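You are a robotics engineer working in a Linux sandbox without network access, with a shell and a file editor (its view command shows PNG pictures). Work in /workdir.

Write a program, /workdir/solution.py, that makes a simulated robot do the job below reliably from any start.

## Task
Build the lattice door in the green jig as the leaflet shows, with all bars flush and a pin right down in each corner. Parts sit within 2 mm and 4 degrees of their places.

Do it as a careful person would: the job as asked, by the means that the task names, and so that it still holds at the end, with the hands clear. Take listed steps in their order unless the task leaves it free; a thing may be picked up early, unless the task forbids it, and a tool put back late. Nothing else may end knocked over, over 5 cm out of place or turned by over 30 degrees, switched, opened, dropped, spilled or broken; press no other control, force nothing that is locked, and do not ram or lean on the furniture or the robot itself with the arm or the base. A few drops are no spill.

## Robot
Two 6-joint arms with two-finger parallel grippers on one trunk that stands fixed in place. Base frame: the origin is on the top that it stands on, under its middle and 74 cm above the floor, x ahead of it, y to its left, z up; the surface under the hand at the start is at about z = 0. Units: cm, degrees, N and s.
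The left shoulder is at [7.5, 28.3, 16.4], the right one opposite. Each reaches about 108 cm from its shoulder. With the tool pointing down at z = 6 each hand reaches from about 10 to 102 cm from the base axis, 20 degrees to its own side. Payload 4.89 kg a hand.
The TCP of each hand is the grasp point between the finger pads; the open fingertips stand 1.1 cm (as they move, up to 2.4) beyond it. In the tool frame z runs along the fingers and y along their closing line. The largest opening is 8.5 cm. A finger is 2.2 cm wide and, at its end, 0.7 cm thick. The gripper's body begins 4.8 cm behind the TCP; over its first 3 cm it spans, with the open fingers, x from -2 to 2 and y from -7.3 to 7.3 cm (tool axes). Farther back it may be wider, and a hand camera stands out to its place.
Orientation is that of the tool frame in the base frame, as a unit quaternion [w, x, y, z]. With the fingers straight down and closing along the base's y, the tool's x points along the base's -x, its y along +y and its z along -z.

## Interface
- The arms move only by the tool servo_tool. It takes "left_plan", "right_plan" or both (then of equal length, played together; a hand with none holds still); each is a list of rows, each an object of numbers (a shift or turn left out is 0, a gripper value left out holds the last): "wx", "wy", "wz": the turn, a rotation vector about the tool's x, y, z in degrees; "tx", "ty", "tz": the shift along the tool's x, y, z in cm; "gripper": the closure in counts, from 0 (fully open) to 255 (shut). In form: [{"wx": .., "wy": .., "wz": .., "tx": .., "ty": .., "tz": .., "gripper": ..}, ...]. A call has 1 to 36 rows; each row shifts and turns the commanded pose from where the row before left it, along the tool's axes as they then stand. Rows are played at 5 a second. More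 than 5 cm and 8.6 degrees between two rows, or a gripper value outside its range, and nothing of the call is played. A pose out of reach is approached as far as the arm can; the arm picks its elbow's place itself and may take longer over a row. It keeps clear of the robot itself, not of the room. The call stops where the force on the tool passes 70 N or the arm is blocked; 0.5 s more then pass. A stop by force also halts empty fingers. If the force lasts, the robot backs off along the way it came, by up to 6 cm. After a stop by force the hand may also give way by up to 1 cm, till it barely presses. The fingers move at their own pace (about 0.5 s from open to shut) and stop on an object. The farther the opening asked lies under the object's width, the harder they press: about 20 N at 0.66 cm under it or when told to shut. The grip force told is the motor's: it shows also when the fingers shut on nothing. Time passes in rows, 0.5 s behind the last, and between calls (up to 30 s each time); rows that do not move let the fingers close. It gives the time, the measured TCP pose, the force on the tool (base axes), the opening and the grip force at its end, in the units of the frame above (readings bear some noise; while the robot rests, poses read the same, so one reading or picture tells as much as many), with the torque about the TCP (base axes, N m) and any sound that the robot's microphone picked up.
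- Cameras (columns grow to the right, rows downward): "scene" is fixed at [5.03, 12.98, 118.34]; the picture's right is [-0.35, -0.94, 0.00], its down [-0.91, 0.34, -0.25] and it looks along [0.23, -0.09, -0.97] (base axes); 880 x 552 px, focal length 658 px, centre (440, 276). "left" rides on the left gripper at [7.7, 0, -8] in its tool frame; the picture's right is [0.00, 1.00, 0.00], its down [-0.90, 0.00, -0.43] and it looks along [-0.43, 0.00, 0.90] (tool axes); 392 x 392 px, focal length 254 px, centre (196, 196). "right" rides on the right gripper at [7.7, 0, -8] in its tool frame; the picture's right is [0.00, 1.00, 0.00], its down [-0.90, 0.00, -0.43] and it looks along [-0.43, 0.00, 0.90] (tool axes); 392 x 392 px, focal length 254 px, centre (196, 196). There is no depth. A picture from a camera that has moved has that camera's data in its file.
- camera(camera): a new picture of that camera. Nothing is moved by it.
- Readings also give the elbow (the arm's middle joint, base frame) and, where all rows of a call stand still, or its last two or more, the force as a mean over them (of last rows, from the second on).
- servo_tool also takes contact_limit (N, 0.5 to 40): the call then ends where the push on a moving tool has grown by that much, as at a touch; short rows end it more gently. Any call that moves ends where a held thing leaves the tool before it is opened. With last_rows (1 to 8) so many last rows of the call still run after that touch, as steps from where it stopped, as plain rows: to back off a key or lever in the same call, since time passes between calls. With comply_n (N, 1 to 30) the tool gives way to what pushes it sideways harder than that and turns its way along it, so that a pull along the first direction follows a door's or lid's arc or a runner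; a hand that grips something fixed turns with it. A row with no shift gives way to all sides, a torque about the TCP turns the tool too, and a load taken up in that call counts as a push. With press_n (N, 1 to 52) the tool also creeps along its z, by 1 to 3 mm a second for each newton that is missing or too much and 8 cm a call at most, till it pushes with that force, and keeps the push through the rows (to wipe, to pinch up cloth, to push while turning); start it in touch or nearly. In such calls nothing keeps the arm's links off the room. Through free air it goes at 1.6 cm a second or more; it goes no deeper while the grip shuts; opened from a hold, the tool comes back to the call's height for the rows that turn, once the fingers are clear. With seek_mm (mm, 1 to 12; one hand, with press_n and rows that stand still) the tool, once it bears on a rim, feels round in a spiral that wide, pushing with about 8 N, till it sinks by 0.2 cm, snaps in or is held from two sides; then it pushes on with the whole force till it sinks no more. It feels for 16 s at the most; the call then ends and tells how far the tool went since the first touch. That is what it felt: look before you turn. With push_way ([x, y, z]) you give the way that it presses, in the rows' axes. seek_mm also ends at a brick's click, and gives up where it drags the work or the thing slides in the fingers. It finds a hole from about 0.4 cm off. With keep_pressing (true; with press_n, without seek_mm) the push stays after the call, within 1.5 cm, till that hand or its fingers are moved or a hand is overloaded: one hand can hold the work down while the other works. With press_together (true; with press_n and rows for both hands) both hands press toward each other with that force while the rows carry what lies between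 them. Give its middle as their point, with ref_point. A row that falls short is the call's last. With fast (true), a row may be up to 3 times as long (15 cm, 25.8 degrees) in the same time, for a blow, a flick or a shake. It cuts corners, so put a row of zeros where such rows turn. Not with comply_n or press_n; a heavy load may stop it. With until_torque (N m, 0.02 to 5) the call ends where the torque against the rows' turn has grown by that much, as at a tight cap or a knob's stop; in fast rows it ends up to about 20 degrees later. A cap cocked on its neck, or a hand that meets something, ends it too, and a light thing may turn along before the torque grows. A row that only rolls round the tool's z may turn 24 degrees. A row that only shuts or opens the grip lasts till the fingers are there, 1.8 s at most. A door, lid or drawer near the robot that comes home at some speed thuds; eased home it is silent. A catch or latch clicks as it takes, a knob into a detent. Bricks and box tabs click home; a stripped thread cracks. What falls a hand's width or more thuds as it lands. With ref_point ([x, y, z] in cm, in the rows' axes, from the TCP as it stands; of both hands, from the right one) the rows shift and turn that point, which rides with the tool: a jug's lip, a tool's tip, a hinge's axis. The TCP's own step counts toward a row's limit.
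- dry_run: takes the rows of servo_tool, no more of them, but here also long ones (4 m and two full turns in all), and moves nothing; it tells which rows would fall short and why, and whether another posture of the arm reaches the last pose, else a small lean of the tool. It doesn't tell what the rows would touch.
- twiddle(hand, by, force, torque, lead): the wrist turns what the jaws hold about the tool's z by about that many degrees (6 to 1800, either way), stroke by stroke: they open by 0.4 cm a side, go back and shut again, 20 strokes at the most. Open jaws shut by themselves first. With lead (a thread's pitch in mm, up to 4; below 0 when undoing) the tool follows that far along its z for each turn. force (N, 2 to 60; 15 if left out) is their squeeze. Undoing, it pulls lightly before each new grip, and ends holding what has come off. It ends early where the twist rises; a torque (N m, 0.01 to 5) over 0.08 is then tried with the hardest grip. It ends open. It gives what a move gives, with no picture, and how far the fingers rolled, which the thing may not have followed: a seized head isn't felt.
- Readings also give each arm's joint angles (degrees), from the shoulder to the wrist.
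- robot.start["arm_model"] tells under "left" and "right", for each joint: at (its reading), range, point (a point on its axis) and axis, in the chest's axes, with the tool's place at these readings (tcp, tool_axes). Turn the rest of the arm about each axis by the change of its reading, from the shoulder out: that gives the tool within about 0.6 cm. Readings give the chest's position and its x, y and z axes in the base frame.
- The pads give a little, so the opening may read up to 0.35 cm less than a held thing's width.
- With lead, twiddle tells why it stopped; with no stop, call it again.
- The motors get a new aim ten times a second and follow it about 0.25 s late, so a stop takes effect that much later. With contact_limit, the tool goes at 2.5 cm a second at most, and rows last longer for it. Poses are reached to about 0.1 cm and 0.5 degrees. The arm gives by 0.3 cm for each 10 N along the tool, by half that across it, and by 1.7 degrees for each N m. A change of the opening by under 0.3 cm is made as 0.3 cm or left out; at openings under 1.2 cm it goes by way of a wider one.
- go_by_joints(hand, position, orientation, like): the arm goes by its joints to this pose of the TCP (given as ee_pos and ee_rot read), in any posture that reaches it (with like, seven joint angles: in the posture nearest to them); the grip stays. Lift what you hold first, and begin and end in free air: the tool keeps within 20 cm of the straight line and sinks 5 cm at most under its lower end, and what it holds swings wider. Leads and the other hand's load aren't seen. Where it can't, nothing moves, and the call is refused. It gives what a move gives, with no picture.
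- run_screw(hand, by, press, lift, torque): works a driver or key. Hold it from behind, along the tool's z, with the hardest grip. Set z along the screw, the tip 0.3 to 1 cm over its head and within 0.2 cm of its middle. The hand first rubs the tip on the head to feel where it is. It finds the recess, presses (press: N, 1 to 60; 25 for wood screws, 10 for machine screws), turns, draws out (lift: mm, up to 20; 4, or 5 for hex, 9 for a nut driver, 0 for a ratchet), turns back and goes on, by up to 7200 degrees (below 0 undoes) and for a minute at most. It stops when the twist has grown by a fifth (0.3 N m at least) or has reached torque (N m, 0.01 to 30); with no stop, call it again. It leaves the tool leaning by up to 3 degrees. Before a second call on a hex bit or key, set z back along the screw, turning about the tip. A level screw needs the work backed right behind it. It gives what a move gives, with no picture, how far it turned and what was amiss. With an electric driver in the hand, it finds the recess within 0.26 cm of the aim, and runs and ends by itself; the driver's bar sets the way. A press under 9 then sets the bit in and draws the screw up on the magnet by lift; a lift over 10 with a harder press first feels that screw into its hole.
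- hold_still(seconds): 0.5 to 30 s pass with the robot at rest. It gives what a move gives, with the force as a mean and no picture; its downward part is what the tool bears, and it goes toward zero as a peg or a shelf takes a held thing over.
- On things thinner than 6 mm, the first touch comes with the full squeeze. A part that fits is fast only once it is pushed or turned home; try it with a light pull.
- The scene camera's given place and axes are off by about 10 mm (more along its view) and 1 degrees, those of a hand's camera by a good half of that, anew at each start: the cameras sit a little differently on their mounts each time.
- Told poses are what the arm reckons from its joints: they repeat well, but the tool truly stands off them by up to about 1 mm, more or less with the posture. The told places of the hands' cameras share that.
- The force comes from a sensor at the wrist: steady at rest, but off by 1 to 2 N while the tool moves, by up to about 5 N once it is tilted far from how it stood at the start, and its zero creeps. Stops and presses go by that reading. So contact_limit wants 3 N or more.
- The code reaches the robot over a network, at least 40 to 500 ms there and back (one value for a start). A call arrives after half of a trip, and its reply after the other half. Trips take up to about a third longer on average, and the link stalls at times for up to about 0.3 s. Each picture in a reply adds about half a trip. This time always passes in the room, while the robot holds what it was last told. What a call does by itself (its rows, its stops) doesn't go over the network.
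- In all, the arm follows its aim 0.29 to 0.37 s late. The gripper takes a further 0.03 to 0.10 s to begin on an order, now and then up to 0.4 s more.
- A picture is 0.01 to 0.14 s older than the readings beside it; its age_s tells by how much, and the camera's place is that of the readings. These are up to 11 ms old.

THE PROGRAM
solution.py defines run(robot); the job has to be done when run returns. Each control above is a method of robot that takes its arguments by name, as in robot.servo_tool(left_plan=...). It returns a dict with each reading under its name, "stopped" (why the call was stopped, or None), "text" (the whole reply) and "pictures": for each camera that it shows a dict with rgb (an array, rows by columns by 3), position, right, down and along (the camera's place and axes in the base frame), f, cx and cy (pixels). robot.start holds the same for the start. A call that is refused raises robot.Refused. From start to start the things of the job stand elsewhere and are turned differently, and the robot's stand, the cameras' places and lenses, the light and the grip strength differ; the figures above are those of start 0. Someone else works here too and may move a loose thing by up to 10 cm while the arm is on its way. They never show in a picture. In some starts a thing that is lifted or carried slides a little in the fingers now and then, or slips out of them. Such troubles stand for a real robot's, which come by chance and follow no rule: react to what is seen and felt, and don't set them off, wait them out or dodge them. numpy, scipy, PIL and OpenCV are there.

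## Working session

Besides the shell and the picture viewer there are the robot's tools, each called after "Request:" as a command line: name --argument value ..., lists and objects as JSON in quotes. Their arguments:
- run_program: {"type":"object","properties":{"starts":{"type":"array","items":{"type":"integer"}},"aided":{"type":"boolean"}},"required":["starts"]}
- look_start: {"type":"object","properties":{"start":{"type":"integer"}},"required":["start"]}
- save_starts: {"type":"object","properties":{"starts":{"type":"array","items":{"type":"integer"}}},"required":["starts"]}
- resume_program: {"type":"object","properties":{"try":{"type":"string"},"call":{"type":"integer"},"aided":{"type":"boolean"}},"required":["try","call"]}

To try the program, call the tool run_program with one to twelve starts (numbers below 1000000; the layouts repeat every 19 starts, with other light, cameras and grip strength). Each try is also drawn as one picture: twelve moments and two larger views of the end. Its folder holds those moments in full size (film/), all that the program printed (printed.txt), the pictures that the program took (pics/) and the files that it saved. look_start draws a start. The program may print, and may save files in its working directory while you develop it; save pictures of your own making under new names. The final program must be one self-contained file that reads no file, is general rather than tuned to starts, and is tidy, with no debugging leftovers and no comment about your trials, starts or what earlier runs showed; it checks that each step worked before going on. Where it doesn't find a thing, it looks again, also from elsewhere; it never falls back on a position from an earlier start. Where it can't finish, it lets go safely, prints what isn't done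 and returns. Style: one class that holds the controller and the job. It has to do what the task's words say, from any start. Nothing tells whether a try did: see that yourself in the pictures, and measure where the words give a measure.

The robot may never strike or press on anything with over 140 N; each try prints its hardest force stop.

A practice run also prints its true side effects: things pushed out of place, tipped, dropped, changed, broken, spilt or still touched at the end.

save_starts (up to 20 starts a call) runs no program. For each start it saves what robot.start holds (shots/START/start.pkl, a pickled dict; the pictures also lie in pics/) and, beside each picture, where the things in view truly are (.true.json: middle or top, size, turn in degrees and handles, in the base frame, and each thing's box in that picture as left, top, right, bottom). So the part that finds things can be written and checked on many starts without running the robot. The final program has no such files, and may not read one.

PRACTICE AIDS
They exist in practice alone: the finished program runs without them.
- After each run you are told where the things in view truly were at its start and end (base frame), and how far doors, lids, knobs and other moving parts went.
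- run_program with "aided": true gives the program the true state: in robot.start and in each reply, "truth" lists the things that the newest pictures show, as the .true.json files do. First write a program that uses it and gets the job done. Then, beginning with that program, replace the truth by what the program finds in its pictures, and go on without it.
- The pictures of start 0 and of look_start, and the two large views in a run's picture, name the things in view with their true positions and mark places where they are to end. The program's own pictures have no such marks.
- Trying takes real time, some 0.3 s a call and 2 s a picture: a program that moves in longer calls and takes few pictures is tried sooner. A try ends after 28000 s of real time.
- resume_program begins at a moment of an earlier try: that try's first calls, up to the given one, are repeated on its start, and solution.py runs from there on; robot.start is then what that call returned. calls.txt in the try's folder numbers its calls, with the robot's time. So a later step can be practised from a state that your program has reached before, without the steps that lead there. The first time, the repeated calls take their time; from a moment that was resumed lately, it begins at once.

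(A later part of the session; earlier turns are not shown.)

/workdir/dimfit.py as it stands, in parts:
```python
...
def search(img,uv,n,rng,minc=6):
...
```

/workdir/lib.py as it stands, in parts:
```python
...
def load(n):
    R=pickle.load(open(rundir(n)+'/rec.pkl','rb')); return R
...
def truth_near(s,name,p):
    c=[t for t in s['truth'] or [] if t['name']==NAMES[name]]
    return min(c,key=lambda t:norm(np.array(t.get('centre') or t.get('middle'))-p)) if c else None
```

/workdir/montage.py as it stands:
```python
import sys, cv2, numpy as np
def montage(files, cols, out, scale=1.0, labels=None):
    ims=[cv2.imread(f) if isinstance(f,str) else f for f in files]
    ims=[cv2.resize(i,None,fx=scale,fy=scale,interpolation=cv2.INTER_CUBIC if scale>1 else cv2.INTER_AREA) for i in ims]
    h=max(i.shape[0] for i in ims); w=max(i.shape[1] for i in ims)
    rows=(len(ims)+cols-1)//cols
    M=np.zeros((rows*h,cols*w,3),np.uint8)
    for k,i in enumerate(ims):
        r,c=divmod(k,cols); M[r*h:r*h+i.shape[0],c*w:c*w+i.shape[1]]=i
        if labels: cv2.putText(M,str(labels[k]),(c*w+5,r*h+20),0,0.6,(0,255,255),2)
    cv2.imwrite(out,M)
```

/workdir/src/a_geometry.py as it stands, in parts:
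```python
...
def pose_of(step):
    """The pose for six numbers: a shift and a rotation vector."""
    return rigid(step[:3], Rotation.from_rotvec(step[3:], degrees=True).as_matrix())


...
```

```bash
cd /workdir && grep "^    leads" runs/016_start13/log.txt | sed -n 7,8p | cut -c1-400; cat > inhand.py <<'EOF'
exec(open('lib.py').read())
import re
run=int(sys.argv[1])
for d in sorted(glob.glob('runs/%03d_start*'%run),key=lambda d:int(d.split('start')[1])):
    st=int(d.split('start')[1]); R=load((run,st)); L=open(d+'/log.txt').read().split('\n')
    for k,l in enumerate(L):
        if not l.startswith('    in hand'): continue
        i=int(L[k-1].split()[-1]); s=R['shots'][i]; e=np.array(re.search(r'\[([^]]*)\]',l)[1].split(),float)
        g=s['tool']@s['load'][1]; p=g@pose_of(e); t=truth_near(s,s['load'][0],g[:3,3])
        if t is None: continue
        tilt=abs(np.degrees(np.arcsin(p[2,0]))); dz=p[2,3]-t['centre'][2]
        if abs(e[4])>1.5 or abs(e[2])>0.15 or abs(tilt-t['tilt'])>1.5 or abs(dz)>0.2:
            nxt=[x for x in L[k+1:k+4] if 'down' in x]
            print(st,i,s['load'][0],'change z %.2f pitch %.1f'%(e[2],e[4]),'| est tilt %.1f truth %s'%(tilt,t['tilt']),'dz err %.2f'%dz, 'xy',(p[:2,3]-t['centre'][:2]).round(2),'BAD' if abs(tilt-t['tilt'])>1.5 or abs(dz)>0.25 else '', nxt[0].split()[-6:-4] if nxt else '')
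EOF
python inhand.py 16
```

```text
    leads [(0.95, 41.6, -36.6, -2)]
    leads [(1.0, 51.6, 13.6, 0), (1.0, 25.2, 12.2, 0), (1.0, 36.2, 14.2, 0), (0.86, 9.8, -27.6, 0), (0.75, 24.0, -47.8, 0), (0.72, 23.9, -44.3, 0), (0.49, 26.5, -52.8, 0)]
3 55 long bar change z -0.12 pitch 15.9 | est tilt 16.1 truth 16 dz err -0.00 xy [ 0.02 -0.1 ]  
4 63 long bar change z 0.08 pitch -0.1 | est tilt 0.0 truth 45 dz err 0.01 xy [-0.   -0.11] BAD 
4 64 long bar change z -0.26 pitch -2.8 | est tilt 2.8 truth 2 dz err -0.14 xy [-0.06 -0.06]  ['-0.017', '-0.051']
4 70 short bar change z -0.25 pitch -2.5 | est tilt 2.5 truth 2 dz err -0.03 xy [0.07 0.02]  ['-0.014', '0.356']
4 76 short bar change z -0.22 pitch -2.8 | est tilt 3.0 truth 1 dz err -0.02 xy [-0.18 -0.02] BAD ['0.01', '0.893']
6 58 long bar change z -0.85 pitch 18.9 | est tilt 19.1 truth 20 dz err -0.10 xy [-0.04 -0.05]  
7 31 rail change z -0.28 pitch -26.1 | est tilt 25.7 truth 27 dz err -0.10 xy [-0.08  0.07]  
12 28 stile change z -0.25 pitch -20.7 | est tilt 20.8 truth 22 dz err -0.27 xy [ 0.06 -0.02] BAD 
12 29 stile change z -0.00 pitch 0.0 | est tilt 0.1 truth 1 dz err -0.25 xy [0.05 0.12] BAD ['-0.028', '0.365']
13 84 short bar change z -0.24 pitch -3.9 | est tilt 3.7 truth 2 dz err -0.05 xy [-0.18 -0.03] BAD 
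13 86 short bar change z -0.12 pitch -4.6 | est tilt 4.5 truth 3 dz err -0.06 xy [-0.18 -0.01] BAD 
13 87 short bar change z 0.00 pitch 0.0 | est tilt 0.1 truth 2 dz err -0.11 xy [-0.17 -0.  ] BAD ['0.004', '1.301']
13 90 short bar change z -0.15 pitch 2.1 | est tilt 2.0 truth 1 dz err -0.06 xy [-0.14  0.05]  ['0.051', '1.115']
13 93 short bar change z -0.47 pitch 4.3 | est tilt 4.2 truth 4 dz err -0.02 xy [-0.03 -0.  ]  
15 74 short bar change z -0.78 pitch -5.1 | est tilt 5.0 truth 4 dz err 0.03 xy [-0.16  0.04]  
```

```bash
cd /workdir && ls && cat build.sh && wc -l src/*.py
```

```text
__pycache__
build.sh
chk.py
dimfit.py
ev.sh
exp
explore_base.py
f1.pkl
f1.py
f1r.pkl
f2.py
f3.py
f4.py
f4_0.pkl
f4_8.pkl
f5.py
f5_0.pkl
f5_8.pkl
f5b.py
f6.py
f6_0.pkl
f6_8.pkl
inhand.py
lg.sh
lib.py
main.py
montage.py
old
ortho.py
pics
r1.py
r2.py
r3.py
reach_S.pkl
rs.sh
runs
seg.sh
shots
solution.py
src
start0
stub.py
t.py
t0.py
t1.py
t2.py
t3.py
t4.py
t5.py
truth.py
view
#!/bin/bash
cd /workdir
cat src/a_geometry.py src/b_vision.py src/c_find.py src/d_motion.py src/e_job.py > main.py
if [ "$1" = final ]; then cp main.py solution.py; else cat main.py src/z_dev.py ${1:-exp/plain.py} > solution.py; fi
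python -m py_compile solution.py
  213 src/a_geometry.py
  254 src/b_vision.py
  198 src/c_find.py
  262 src/d_motion.py
  609 src/e_job.py
   69 src/z_dev.py
 1605 total
```

```bash
cd /workdir && cat src/a_geometry.py src/b_vision.py
```

```text
"""Builds the lattice door in its jig: stiles, rails, pins, long bars, short bars.

Lengths are in cm and angles in degrees. A pose is a 4 x 4 matrix in the base frame.
All things are found with the hand cameras, which are first calibrated on the jig.
"""
from contextlib import suppress
from itertools import product
from types import SimpleNamespace as Record

import cv2
import numpy as np
from numpy.linalg import inv, norm
from scipy import ndimage
from scipy.spatial import cKDTree
from scipy.spatial.transform import Rotation


# ---------------------------------------------------------------- poses

def rigid(place, rotation):
    pose = np.eye(4)
    pose[:3, :3], pose[:3, 3] = rotation, place
    return pose


def frame(x=0, y=0, z=0, yaw=0, pitch=0, roll=0):
    turn = Rotation.from_euler('ZYX', [yaw, pitch, roll], degrees=True)
    return rigid((x, y, z), turn.as_matrix())


def pose_of(step):
    """The pose for six numbers: a shift and a rotation vector."""
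    return rigid(step[:3], Rotation.from_rotvec(step[3:], degrees=True).as_matrix())


def step_between(start, end):
    """The shift and rotation vector from one pose to another, in the first one's axes."""
    change = inv(start) @ end
    return np.r_[change[:3, 3], Rotation.from_matrix(change[:3, :3]).as_rotvec(degrees=True)]


def placed(pose, points):
    return np.asarray(points) @ pose[:3, :3].T + pose[:3, 3]


def raised(pose, height):
    return frame(z=height) @ pose


def yaw_of(pose):
    return np.degrees(np.arctan2(pose[1, 0], pose[0, 0]))


def wrapped(angle):
    return (angle + 180) % 360 - 180


def unit(vectors):
    return vectors / (norm(vectors, axis=-1, keepdims=True) + 1e-12)


# ---------------------------------------------------------------- shapes

def box(xs, ys, zs):
    return np.sort([xs, ys, zs], axis=1)


def solid(name, colour, blocks, cuts=(), holes=(), spacing=0.25):
    """A shape made of blocks less cuts, with points along its edges and round its holes."""
    boxes = np.round([*blocks, *cuts], 6)
    grid = [np.unique(boxes[:, axis]) for axis in range(3)]
    filled = np.zeros([len(lines) - 1 for lines in grid], bool)
    for number, bounds in enumerate(boxes):
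        inside = tuple(slice(*np.searchsorted(grid[axis], bounds[axis])) for axis in range(3))
        filled[inside] = number < len(blocks)

    edges = []
    for axes in ((0, 1, 2), (1, 2, 0), (2, 0, 1)):
        along, first, second = np.eye(3)[list(axes)]
        a, b, c = (grid[axis] for axis in axes)
        cells = np.pad(filled, 1).transpose(axes)[1:-1]
        for i, j, k in np.ndindex(len(a) - 1, len(b), len(c)):
            around = cells[i, j:j + 2, k:k + 2]
            if around.sum() % 2 == 0:
                continue
            sides = (1 - 2 * np.argwhere(around)[0]) * (around.sum() == 1)
            count = max(1, round((a[i + 1] - a[i]) / spacing))
            for t in a[i] + (np.arange(count) + 0.5) / count * (a[i + 1] - a[i]):
                point = t * along + b[j] * first + c[k] * second
                edges.append((point, along, sides[0] * first, sides[1] * second))
    for centre, angle in product(holes, np.arange(12) * np.pi / 6):
        spoke = np.array([np.cos(angle), np.sin(angle), 0])
        edges.append((centre + 0.42 * spoke, np.cross((0, 0, 1), spoke), np.zeros(3), np.zeros(3)))

    runs = []
    for j, k in np.ndindex(filled.shape[1:]):
        ends = np.flatnonzero(np.diff(np.pad(filled[:, j, k], 1))).reshape(-1, 2)
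        runs += [box(grid[0][pair], grid[1][j:j + 2], grid[2][k:k + 2]) for pair in ends]
    half = np.array([np.abs(lines).max() for lines in grid])
    return Record(name=name, colour=colour, half=half, edges=np.array(edges), boxes=np.array(runs))


def bar(name, colour, size, cuts, holes=()):
    """A bar along x. Its probes are lines on its faces that run into the cuts, with the faces' normals."""
    shape = solid(name, colour, [box(*[(-side / 2, side / 2) for side in size])], cuts, holes)
    probes = []
    for cut, (axis, across), side in product(cuts, ((1, 2), (2, 1)), (0, 1)):
        if abs(cut[axis, side]) > shape.half[axis] - 0.01:
            inner, outer = sorted(cut[0], key=abs)
            for offset in np.arange(cut[across, 0] + 0.2, cut[across, 1] - 0.15, 0.2):
                line = np.zeros((24, 3))
                line[:, 0] = inner + np.sign(outer - inner) * np.linspace(-0.4, 1.65, 24)
                line[:, axis], line[:, across] = cut[axis, side], offset
                probes.append((line, (2 * side - 1) * np.eye(3)[axis]))
    shape.probes, shape.probe_normals = map(np.array, zip(*probes))
    return shape


def slots(places, ys, zs):
    return [box((x - 0.625, x + 0.625), ys, zs) for x in places]


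def inside(points, things):
    """Which points lie in one of the things."""
    within = np.zeros(points.shape[:-1], bool)
    for shape, pose in things:
        local = placed(inv(pose), points)[..., None, :]
        within |= ((local > shape.boxes[..., 0]) & (local < shape.boxes[..., 1])).all(-1).any(-1)
    return within


def spine_of(shape):
    """Points along a part's middle line, as far from its ends as from its sides."""
    axis = np.argmax(shape.half)
    return np.outer(np.linspace(-1, 1, 9) * (shape.half[axis] - shape.half.min()), np.eye(3)[axis])


LONG_BAR_LINES, SHORT_BAR_LINES = (0, -3.8, 3.8), (-4.4, 4.4, -8.4, 8.4)
CORNERS = list(product((-1, 1), repeat=2))

JIG = solid('jig', 'green', [box((-17.2, 17.2), (-12.2, 12.2), (0, 1.2))] + [
    box(np.multiply(xs, u), np.multiply(ys, v), (1.2, top)) for u, v in CORNERS
    for xs, ys, top in (((15.03, 17), (6.4, 12), 2.6), ((11.2, 17), (10.03, 12), 2.6),
                        ((9.8, 11.8), (5.96, 7.36), 1.7))], spacing=0.5)
STILE = bar('stile', 'red', (30, 2.6, 1.8),
            slots(SHORT_BAR_LINES, (-1.3, -0.48), (-0.3, 0.9))
            + [box((12.37 * u, 15 * u), (-1.3, 1.3), (0, 0.9)) for u in (-1, 1)],
            [(13.7, 0, 0), (-13.7, 0, 0)])
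RAIL = bar('rail', 'red', (20, 2.6, 1.8),
           slots(LONG_BAR_LINES, (-1.3, -0.48), (-0.3, 0.9))
           + [box((7.37 * u, 10 * u), (-1.3, 1.3), (-0.9, 0)) for u in (-1, 1)],
           [(8.7, 0, 0.9), (-8.7, 0, 0.9)])
LONG_BAR = bar('long bar', 'wood', (26.4, 1.2, 1.2), slots(SHORT_BAR_LINES, (-0.6, 0.6), (0, 0.6)))
SHORT_BAR = bar('short bar', 'wood', (16.4, 1.2, 1.2), slots(LONG_BAR_LINES, (-0.6, 0.6), (-0.6, 0)))
PIN = Record(name='pin', colour='red', half=np.array([0.4, 0.4, 1.6]),
             boxes=np.array([box((-0.3, 0.3), (-0.3, 0.3), (-1.6, 1.6))]),
             rings=np.array([(r * np.cos(a), r * np.sin(a), z * u)
                             for r, z in ((0.4, 1.5), (0.3, 1.6)) for u in (-1, 1)
                             for a in np.arange(32) * np.pi / 16]))

# The leaflet's steps: each part with the pose of its middle in the jig's frame.
STEPS = ([(STILE, frame(0, 8.7, 2.1)), (STILE, frame(0, -8.7, 2.1, yaw=180))]
         + [(RAIL, frame(13.7 * u, 0, 2.1, yaw=-90 * u)) for u in (-1, 1)]
         + [(PIN, frame(13.7 * u, 8.7 * v, 2.8)) for u, v in CORNERS]
         + [(LONG_BAR, frame(0, y, 2.4)) for y in LONG_BAR_LINES]
         + [(SHORT_BAR, frame(x, 0, 2.4, yaw=90)) for x in SHORT_BAR_LINES])


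# ---------------------------------------------------------------- the robot's build

BASES = {'left': np.array([6., 42.]), 'right': np.array([6., -42.])}
SIDES = {'left': 1, 'right': -1}
OTHER = {'left': 'right', 'right': 'left'}
DOWN = frame(pitch=180)
CAMERA_MOUNT = frame(7.7, 0, -8, pitch=-25.48) @ frame(yaw=90)
WIDE_OPEN = 8.53
FINGER_HALF_WIDTH = 1.1


def tip_length(opening):
    """How far the fingertips stand beyond the TCP."""
    return np.interp(opening, (2.2, 3.1, 4.5, 6.5, 8.5), (2.38, 2.32, 2.14, 1.73, 1.06))


def corners_of(bounds):
    return np.array(list(product(*bounds)), float)


def wrist_of(hand, tools):
    """For tool poses, the wrist's distance from the arm's base axis and the arm's heading."""
    offset = tools[..., :2, 3] - 24.2 * tools[..., :2, 2] - BASES[hand]
    radius = norm(offset, axis=-1)
    swing = np.arcsin(np.minimum(13.3 / np.maximum(radius, 1e-6), 1))
    return radius, np.degrees(np.arctan2(offset[..., 1], offset[..., 0]) + SIDES[hand] * swing)


def shoulder_hull(hand, tool):
    """Points whose hull covers the arm's shoulder."""
    across = frame(*BASES[hand], yaw=wrist_of(hand, tool)[1] - 90 * SIDES[hand])
    ring = np.arange(8) * np.pi / 4
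    return placed(across, [(x, 6.5 * np.cos(a), 16.4 + 6.5 * np.sin(a)) for x in (-6, 20) for a in ring])


def gripper_hulls(opening):
    """Sets of points in the tool's frame whose hulls cover what the camera sees of the hand."""
    tip, inner = tip_length(opening), opening / 2
    hulls = [corners_of(((-2, 2.6), (-2.5, 2.5), (-6, -4.8)))]
    for side in (-1, 1):
        end = corners_of(((-1.1, 1.1), (inner, inner + 0.75), (tip,)))
        root = corners_of(((-1.2, 1.2), (inner, inner + 1.1), (tip - 3.7,)))
        knuckle = corners_of(((-2, 2), (inner - 0.3, inner + 3.4), (tip - 5.6, -5.5)))
        hulls += [np.r_[end, root] * (1, side, 1), np.r_[root, knuckle] * (1, side, 1)]
    return hulls


# ---------------------------------------------------------------- pictures

def ramp(values, low, high):
    return np.clip((values - low) / (high - low), 0, 1)


def chroma_of(rgb):
    """The logarithms of red over green and of green over blue."""
    return -np.diff(np.log(rgb + 4), axis=-1)


def colour_cast(rgb):
    """The chroma of the grey table, which fills most of a picture from high up."""
    chroma = chroma_of(cv2.blur(rgb, (5, 5)))[rgb.mean(2) > 70]
    cast = np.zeros(2)
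    for width in (0.25, 0.15, 0.08, 0.05, 0.05):
        near = norm(chroma - cast, axis=1) < width
        if near.any():
            cast = np.median(chroma[near], axis=0)
    return cast


def colour_layers(rgb, cast):
    """The smoothed picture, and maps from 0 to 1 of the colours of the job's things."""
    smooth = cv2.GaussianBlur(rgb, (0, 0), 0.6)
    red, yellow = np.moveaxis(chroma_of(smooth) - cast, -1, 0).astype(np.float32)
    lit = ramp(smooth.max(2), 14, 28)
    bright = ramp(smooth.max(2) / np.median(smooth.max(2)), 0.7, 1.1)
    return {'rgb': smooth,
            'white': ramp(smooth.min(2), 0, 255) * ramp(-np.hypot(red, yellow), -0.2, -0.12),
            'green': ramp(-red, 0.1, 0.3) * lit,
            'red': ramp(red, 0.11, 0.26) * ramp(red - yellow, -0.12, -0.02) * lit,
            'wood': ramp(yellow, 0.06, 0.16) * ramp(yellow - red, 0, 0.05) * ramp(red, -0.12, -0.02) * bright}


def pixels_of(shot, points):
    """Where points of the base frame show in a picture."""
    local = placed(inv(shot.camera), points)
    return shot.f * local[..., :2] / np.maximum(local[..., 2:], 0.1) + shot.centre


def on_plane(shot, pixels, height):
    """The points at a height that show at these pixels."""
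    rays = np.c_[(pixels - shot.centre) / shot.f, np.ones(len(pixels))] @ shot.camera[:3, :3].T
    eye = shot.camera[:3, 3]
    return eye + rays * (height - eye[2]) / np.minimum(rays[:, 2:], -0.05)


def sample(image, pixels):
    order = np.moveaxis(pixels[..., ::-1], -1, 0)
    if image.ndim == 2:
        return ndimage.map_coordinates(image, order, order=1)
    return np.stack([ndimage.map_coordinates(plane, order, order=1) for plane in image.transpose(2, 0, 1)], -1)


def cover(mask, shot, points):
    """Paints the hull of those points that lie before the camera."""
    points = points[placed(inv(shot.camera), points)[:, 2] > 1]
    if len(points):
        cv2.fillConvexPoly(mask, cv2.convexHull(pixels_of(shot, points).round().astype(np.int32)), 1)


def free_view(shot, margin):
    """A map that is 1 where the robot does not cover the picture."""
    covered = np.zeros(shot.layers['rgb'].shape[:2], np.uint8)
    for hull in gripper_hulls(shot.opening):
        cover(covered, shot, placed(shot.tool, hull))
    cover(covered, shot, shoulder_hull(shot.hand, shot.tool))
    covered[[0, -1]] = covered[:, [0, -1]] = 1
    return (cv2.distanceTransform(1 - covered, cv2.DIST_L2, 3) > margin).astype(np.float32)


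def covered_by(shot, things, lowest=0.01):
    """A map that is 1 where these things show, as far as they lie above a height."""
    covered = np.zeros(shot.free.shape, np.uint8)
    for shape, pose in things:
        for bounds in shape.boxes:
            corners = placed(pose, corners_of(bounds))
            cover(covered, shot, corners[corners[:, 2] > lowest])
    return covered


def singled_out(shots, shape, known):
    """Copies of the shots in which the shape's colour is left only to loose things. Their map
    'clear' is 0 where a known thing of that colour shows. Pins are darker than the frame's top."""
    copies, square = [], np.ones((3, 3))
    alike = [(kind, pose) for kind, pose in known if kind.colour == shape.colour]
    for shot in shots:
        colour, covered = shot.layers[shape.colour], covered_by(shot, alike)
        if shape.colour == 'wood':
            covered |= covered_by(shot, [thing for thing in known if thing[0] is JIG], 1.5)
        covered = cv2.dilate(covered, square)
        if shape is PIN:
            tops = cv2.erode(covered_by(shot, [thing for thing in alike if thing[0] is not PIN], 2.9), square)
            tops &= 1 - cv2.dilate(covered_by(shot, [thing for thing in alike if thing[0] is PIN], 2.9), square)
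            red = shot.layers['rgb'][..., 0]
            dark = ramp(-red / (cv2.morphologyEx(red, cv2.MORPH_CLOSE, np.ones((21, 21))) + 1), -0.85, -0.7)
            colour, covered = colour * np.where(tops, dark, 1), covered & (1 - tops)
        clear = shot.free * (1 - covered)
        layers = {**shot.layers, shape.colour: np.float32(colour * (1 - covered))}
        copies.append(Record(**{**vars(shot), 'layers': layers, 'clear': clear}))
    return copies


def hidden(points, eye, shape, pose):
    """Which points have the shape between them and the eye."""
    points, eye = placed(inv(pose), points), placed(inv(pose), eye)
    rays = unit(eye - points)
    rays[np.abs(rays) < 1e-9] = 1e-9
    cuts = (shape.boxes[None] - points[:, None, :, None]) / rays[:, None, :, None]
    enter, leave = cuts.min(3).max(2), cuts.max(3).min(2)
    return (leave - np.maximum(enter, 0) > 0.01).any(1)


# ---------------------------------------------------------------- fitting shapes to pictures

def pin_outline(shot, pose):
    """Points on a pin's outline, with the outline's direction there."""
    pixels = pixels_of(shot, placed(pose, PIN.rings))
    hull = cv2.convexHull(pixels.astype(np.float32), returnPoints=False)[:, 0]
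    starts, ends = PIN.rings[hull], PIN.rings[np.roll(hull, -1)]
    counts = np.maximum(1, norm(ends - starts, axis=1) // 0.1).astype(int)
    points = [a + (b - a) * (k + 0.5) / n for a, b, n in zip(starts, ends, counts) for k in range(n)]
    return np.array(points), np.repeat(unit(ends - starts), counts, axis=0)


def visible_edges(shot, shape, pose, outline_only, others):
    """The shape's edge points in view, the edges' directions, and their pixels and normals in the picture."""
    eye = shot.camera[:3, 3]
    if shape is PIN:
        points, ways = pin_outline(shot, pose)
    else:
        points, ways, first, second = shape.edges.transpose(1, 0, 2)
        sight = placed(inv(pose), eye) - points
        keep = (sight * first).sum(1) * (sight * second).sum(1) < 0 if outline_only else slice(None)
        points, ways = points[keep], ways[keep]
        others = [(shape, pose), *others]
    pixels = pixels_of(shot, placed(pose, points))
    keep = sample(shot.free, pixels) > 0.5
    for other in others:
        keep[keep] = ~hidden(placed(pose, points[keep]), eye, *other)
    points, ways, pixels = points[keep], ways[keep], pixels[keep]
    along = unit(pixels_of(shot, placed(pose, points + 0.01 * ways)) - pixels)
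    normals = along[:, ::-1] * (1, -1)
    if outline_only or shape is PIN:
        return points, ways, pixels, normals
    i, j = cKDTree(pixels).query_pairs(4.2, output_type='ndarray').T
    across = np.abs(((pixels[i] - pixels[j]) * normals[i]).sum(1))
    blurred = (across > 0.3) & (across < 3) & (np.abs((along[i] * along[j]).sum(1)) > 0.9)
    keep = ~np.isin(np.arange(len(points)), np.r_[i[blurred], j[blurred]])
    return points[keep], ways[keep], pixels[keep], normals[keep]


def nearest_edges(image, pixels, normals, reach):
    """For each pixel, the offset along its normal to the likeliest edge, and that edge's contrast."""
    offsets = np.arange(-reach - 1.5, reach + 1.6, 0.5)
    if not len(pixels):
        return np.zeros(0), np.zeros(0)
    lines = pixels[:, None] + offsets[:, None] * normals[:, None]
    along = (normals[:, ::-1] * (1, -1))[:, None]
    profiles = np.mean([cv2.remap(image, (lines + k * along).astype(np.float32), None, cv2.INTER_LANCZOS4,
                                  borderMode=cv2.BORDER_REPLICATE) for k in (-1, 0, 1)], axis=0)
    slopes = norm(np.atleast_3d(profiles[:, 4:] - profiles[:, :-4]), axis=2)
    before, here, after = slopes[:, :-2], slopes[:, 1:-1], slopes[:, 2:]
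    peaks = here * ((here >= before) & (here > after))
    best = np.arange(len(pixels)), np.argmax(peaks * np.exp(-(offsets[3:-3] / reach) ** 2), axis=1)
    bend = np.minimum(before[best] - 2 * here[best] + after[best], -1e-6)
    return offsets[3:-3][best[1]] + np.clip(0.25 * (before[best] - after[best]) / bend, -0.5, 0.5), peaks[best]


def edge_errors(shot, shape, pose, layer, reach, others):
    """How far the picture's edges lie off the shape's (px), their weights, and how the shape's
    edges move with a step of the shape and with a step of the camera."""
    points, _, pixels, normals = visible_edges(shot, shape, pose, layer != 'rgb', others)
    offsets, contrast = nearest_edges(shot.layers[layer], pixels, normals, reach)
    weights = ramp(contrast, 6, 40) if layer == 'rgb' else ramp(contrast, 0.15, 0.5)
    view = inv(shot.camera) @ pose
    seen = placed(view, points)
    slope = np.c_[normals, -(normals * seen[:, :2]).sum(1) / seen[:, 2]] * shot.f / seen[:, 2:]
    own = slope @ view[:3, :3]
    by_shape = np.c_[own, np.radians(np.cross(points, own))]
    by_camera = -np.c_[slope, np.radians(np.cross(seen, slope))]
    return offsets, weights, np.c_[by_shape, by_camera]


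def fit(shots, shape, guess, spread, stages, others=(), mount_spread=None):
    """The pose near the guess that lays the shape's edges on those of the pictures.

    The spread tells how far each of the pose's six numbers may be off, in the shape's axes. A stage
    is a layer and a reach in pixels. With mount_spread the shots' cameras are corrected, too.
    """
    pose = guess
    stiffness = 1 / np.r_[spread, mount_spread or ()] ** 2
    for layer, reach in stages:
        parts = [edge_errors(shot, shape, pose, layer, reach, others) for shot in shots]
        offsets, weights, slopes = (np.concatenate(part) for part in zip(*parts))
        slopes = slopes[:, :len(stiffness)]
        so_far = np.r_[step_between(guess, pose), step_between(shots[0].tool @ CAMERA_MOUNT, shots[0].camera)]
        change = np.zeros(len(stiffness))
        for scale in np.geomspace(reach, max(reach / 4, 0.4), 6):
            trust = weights / (1 + ((offsets - slopes @ change) / scale) ** 2) ** 2
            change = np.linalg.solve(slopes.T * trust @ slopes + np.diag(stiffness),
                                     slopes.T * trust @ offsets - stiffness * so_far[:len(stiffness)])
        pose = pose @ pose_of(change[:6])
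        for shot in shots if mount_spread else ():
            shot.camera = shot.camera @ pose_of(change[6:])
    return pose


def agreement(shots, shape, pose, others=()):
    """For the shape's edge points in view, from 0 to 1, whether the pictures show an edge there:
    those of its lengthwise edges, and those of the crosswise edges in each half."""
    found, groups, axis = [], [], np.argmax(shape.half)
    for shot in shots:
        points, ways, pixels, normals = visible_edges(shot, shape, pose, False, others)
        offsets, contrast = nearest_edges(shot.layers['rgb'], pixels, normals, 1.5)
        found += list(ramp(contrast, 5, 12) * ramp(-np.abs(offsets), -1.2, -0.6))
        groups += list((np.abs(ways[:, axis]) < 0.7) * (1 + (points[:, axis] > 0)))
    return [np.array(found)[np.array(groups) == group] for group in range(3)]


def score_of(shots, shape, pose, others=(), unseen=0.5):
    """The share of the shape's edges in view that the pictures bear out; for a bar, in the worst group."""
    groups = agreement(shots, shape, pose, others)
    found = np.concatenate(groups)
    shares = [group.mean() if len(group) > 2 else unseen for group in groups if shape is not PIN]
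    return min([found.sum() / max(len(found), 40), *shares])


def cuts_seen(shot, shape, pose, others):
    """How much a picture speaks for a bar's notches and laps being where the pose has them."""
    eye, lines = shot.camera[:3, 3], placed(pose, shape.probes)
    pixels = pixels_of(shot, lines)
    facing = (unit(eye - lines[:, 12]) * (shape.probe_normals @ pose[:3, :3].T)).sum(1)
    keep = (facing > 0.3) & (sample(shot.free, pixels).min(1) > 0.5)
    for other in others:
        keep[keep] = ~hidden(lines[keep, 0], eye, *other)
    colours = sample(shot.layers['rgb'], pixels[keep])
    steps = norm(colours[:, 3:] - colours[:, :-3], axis=2).max(1) / (colours[:, :3].mean((1, 2)) + 20)
    return 0.2 * facing[keep] ** 3 @ (ramp(steps, 0.15, 0.45) - 0.5)


def merit_of(shots, shape, pose, others=()):
    """What speaks for a bar's pose: its cuts, and the share of its lengthwise edges that are seen."""
    lengthwise = agreement(shots, shape, pose, others)[0]
    return sum(cuts_seen(shot, shape, pose, others) for shot in shots) + 3 * lengthwise.sum() / max(len(lengthwise), 20)


def coarse_to_fine(shape, reach):
    """Stages for a fit that begins up to so many pixels off."""
    coarse = [(shape.colour, r) for r in (24, 24, 12, 12, 6, 6, 4) if r <= reach]
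    return coarse + [('rgb', r) for r in (3, 2, 1.5, 1.5)]
```

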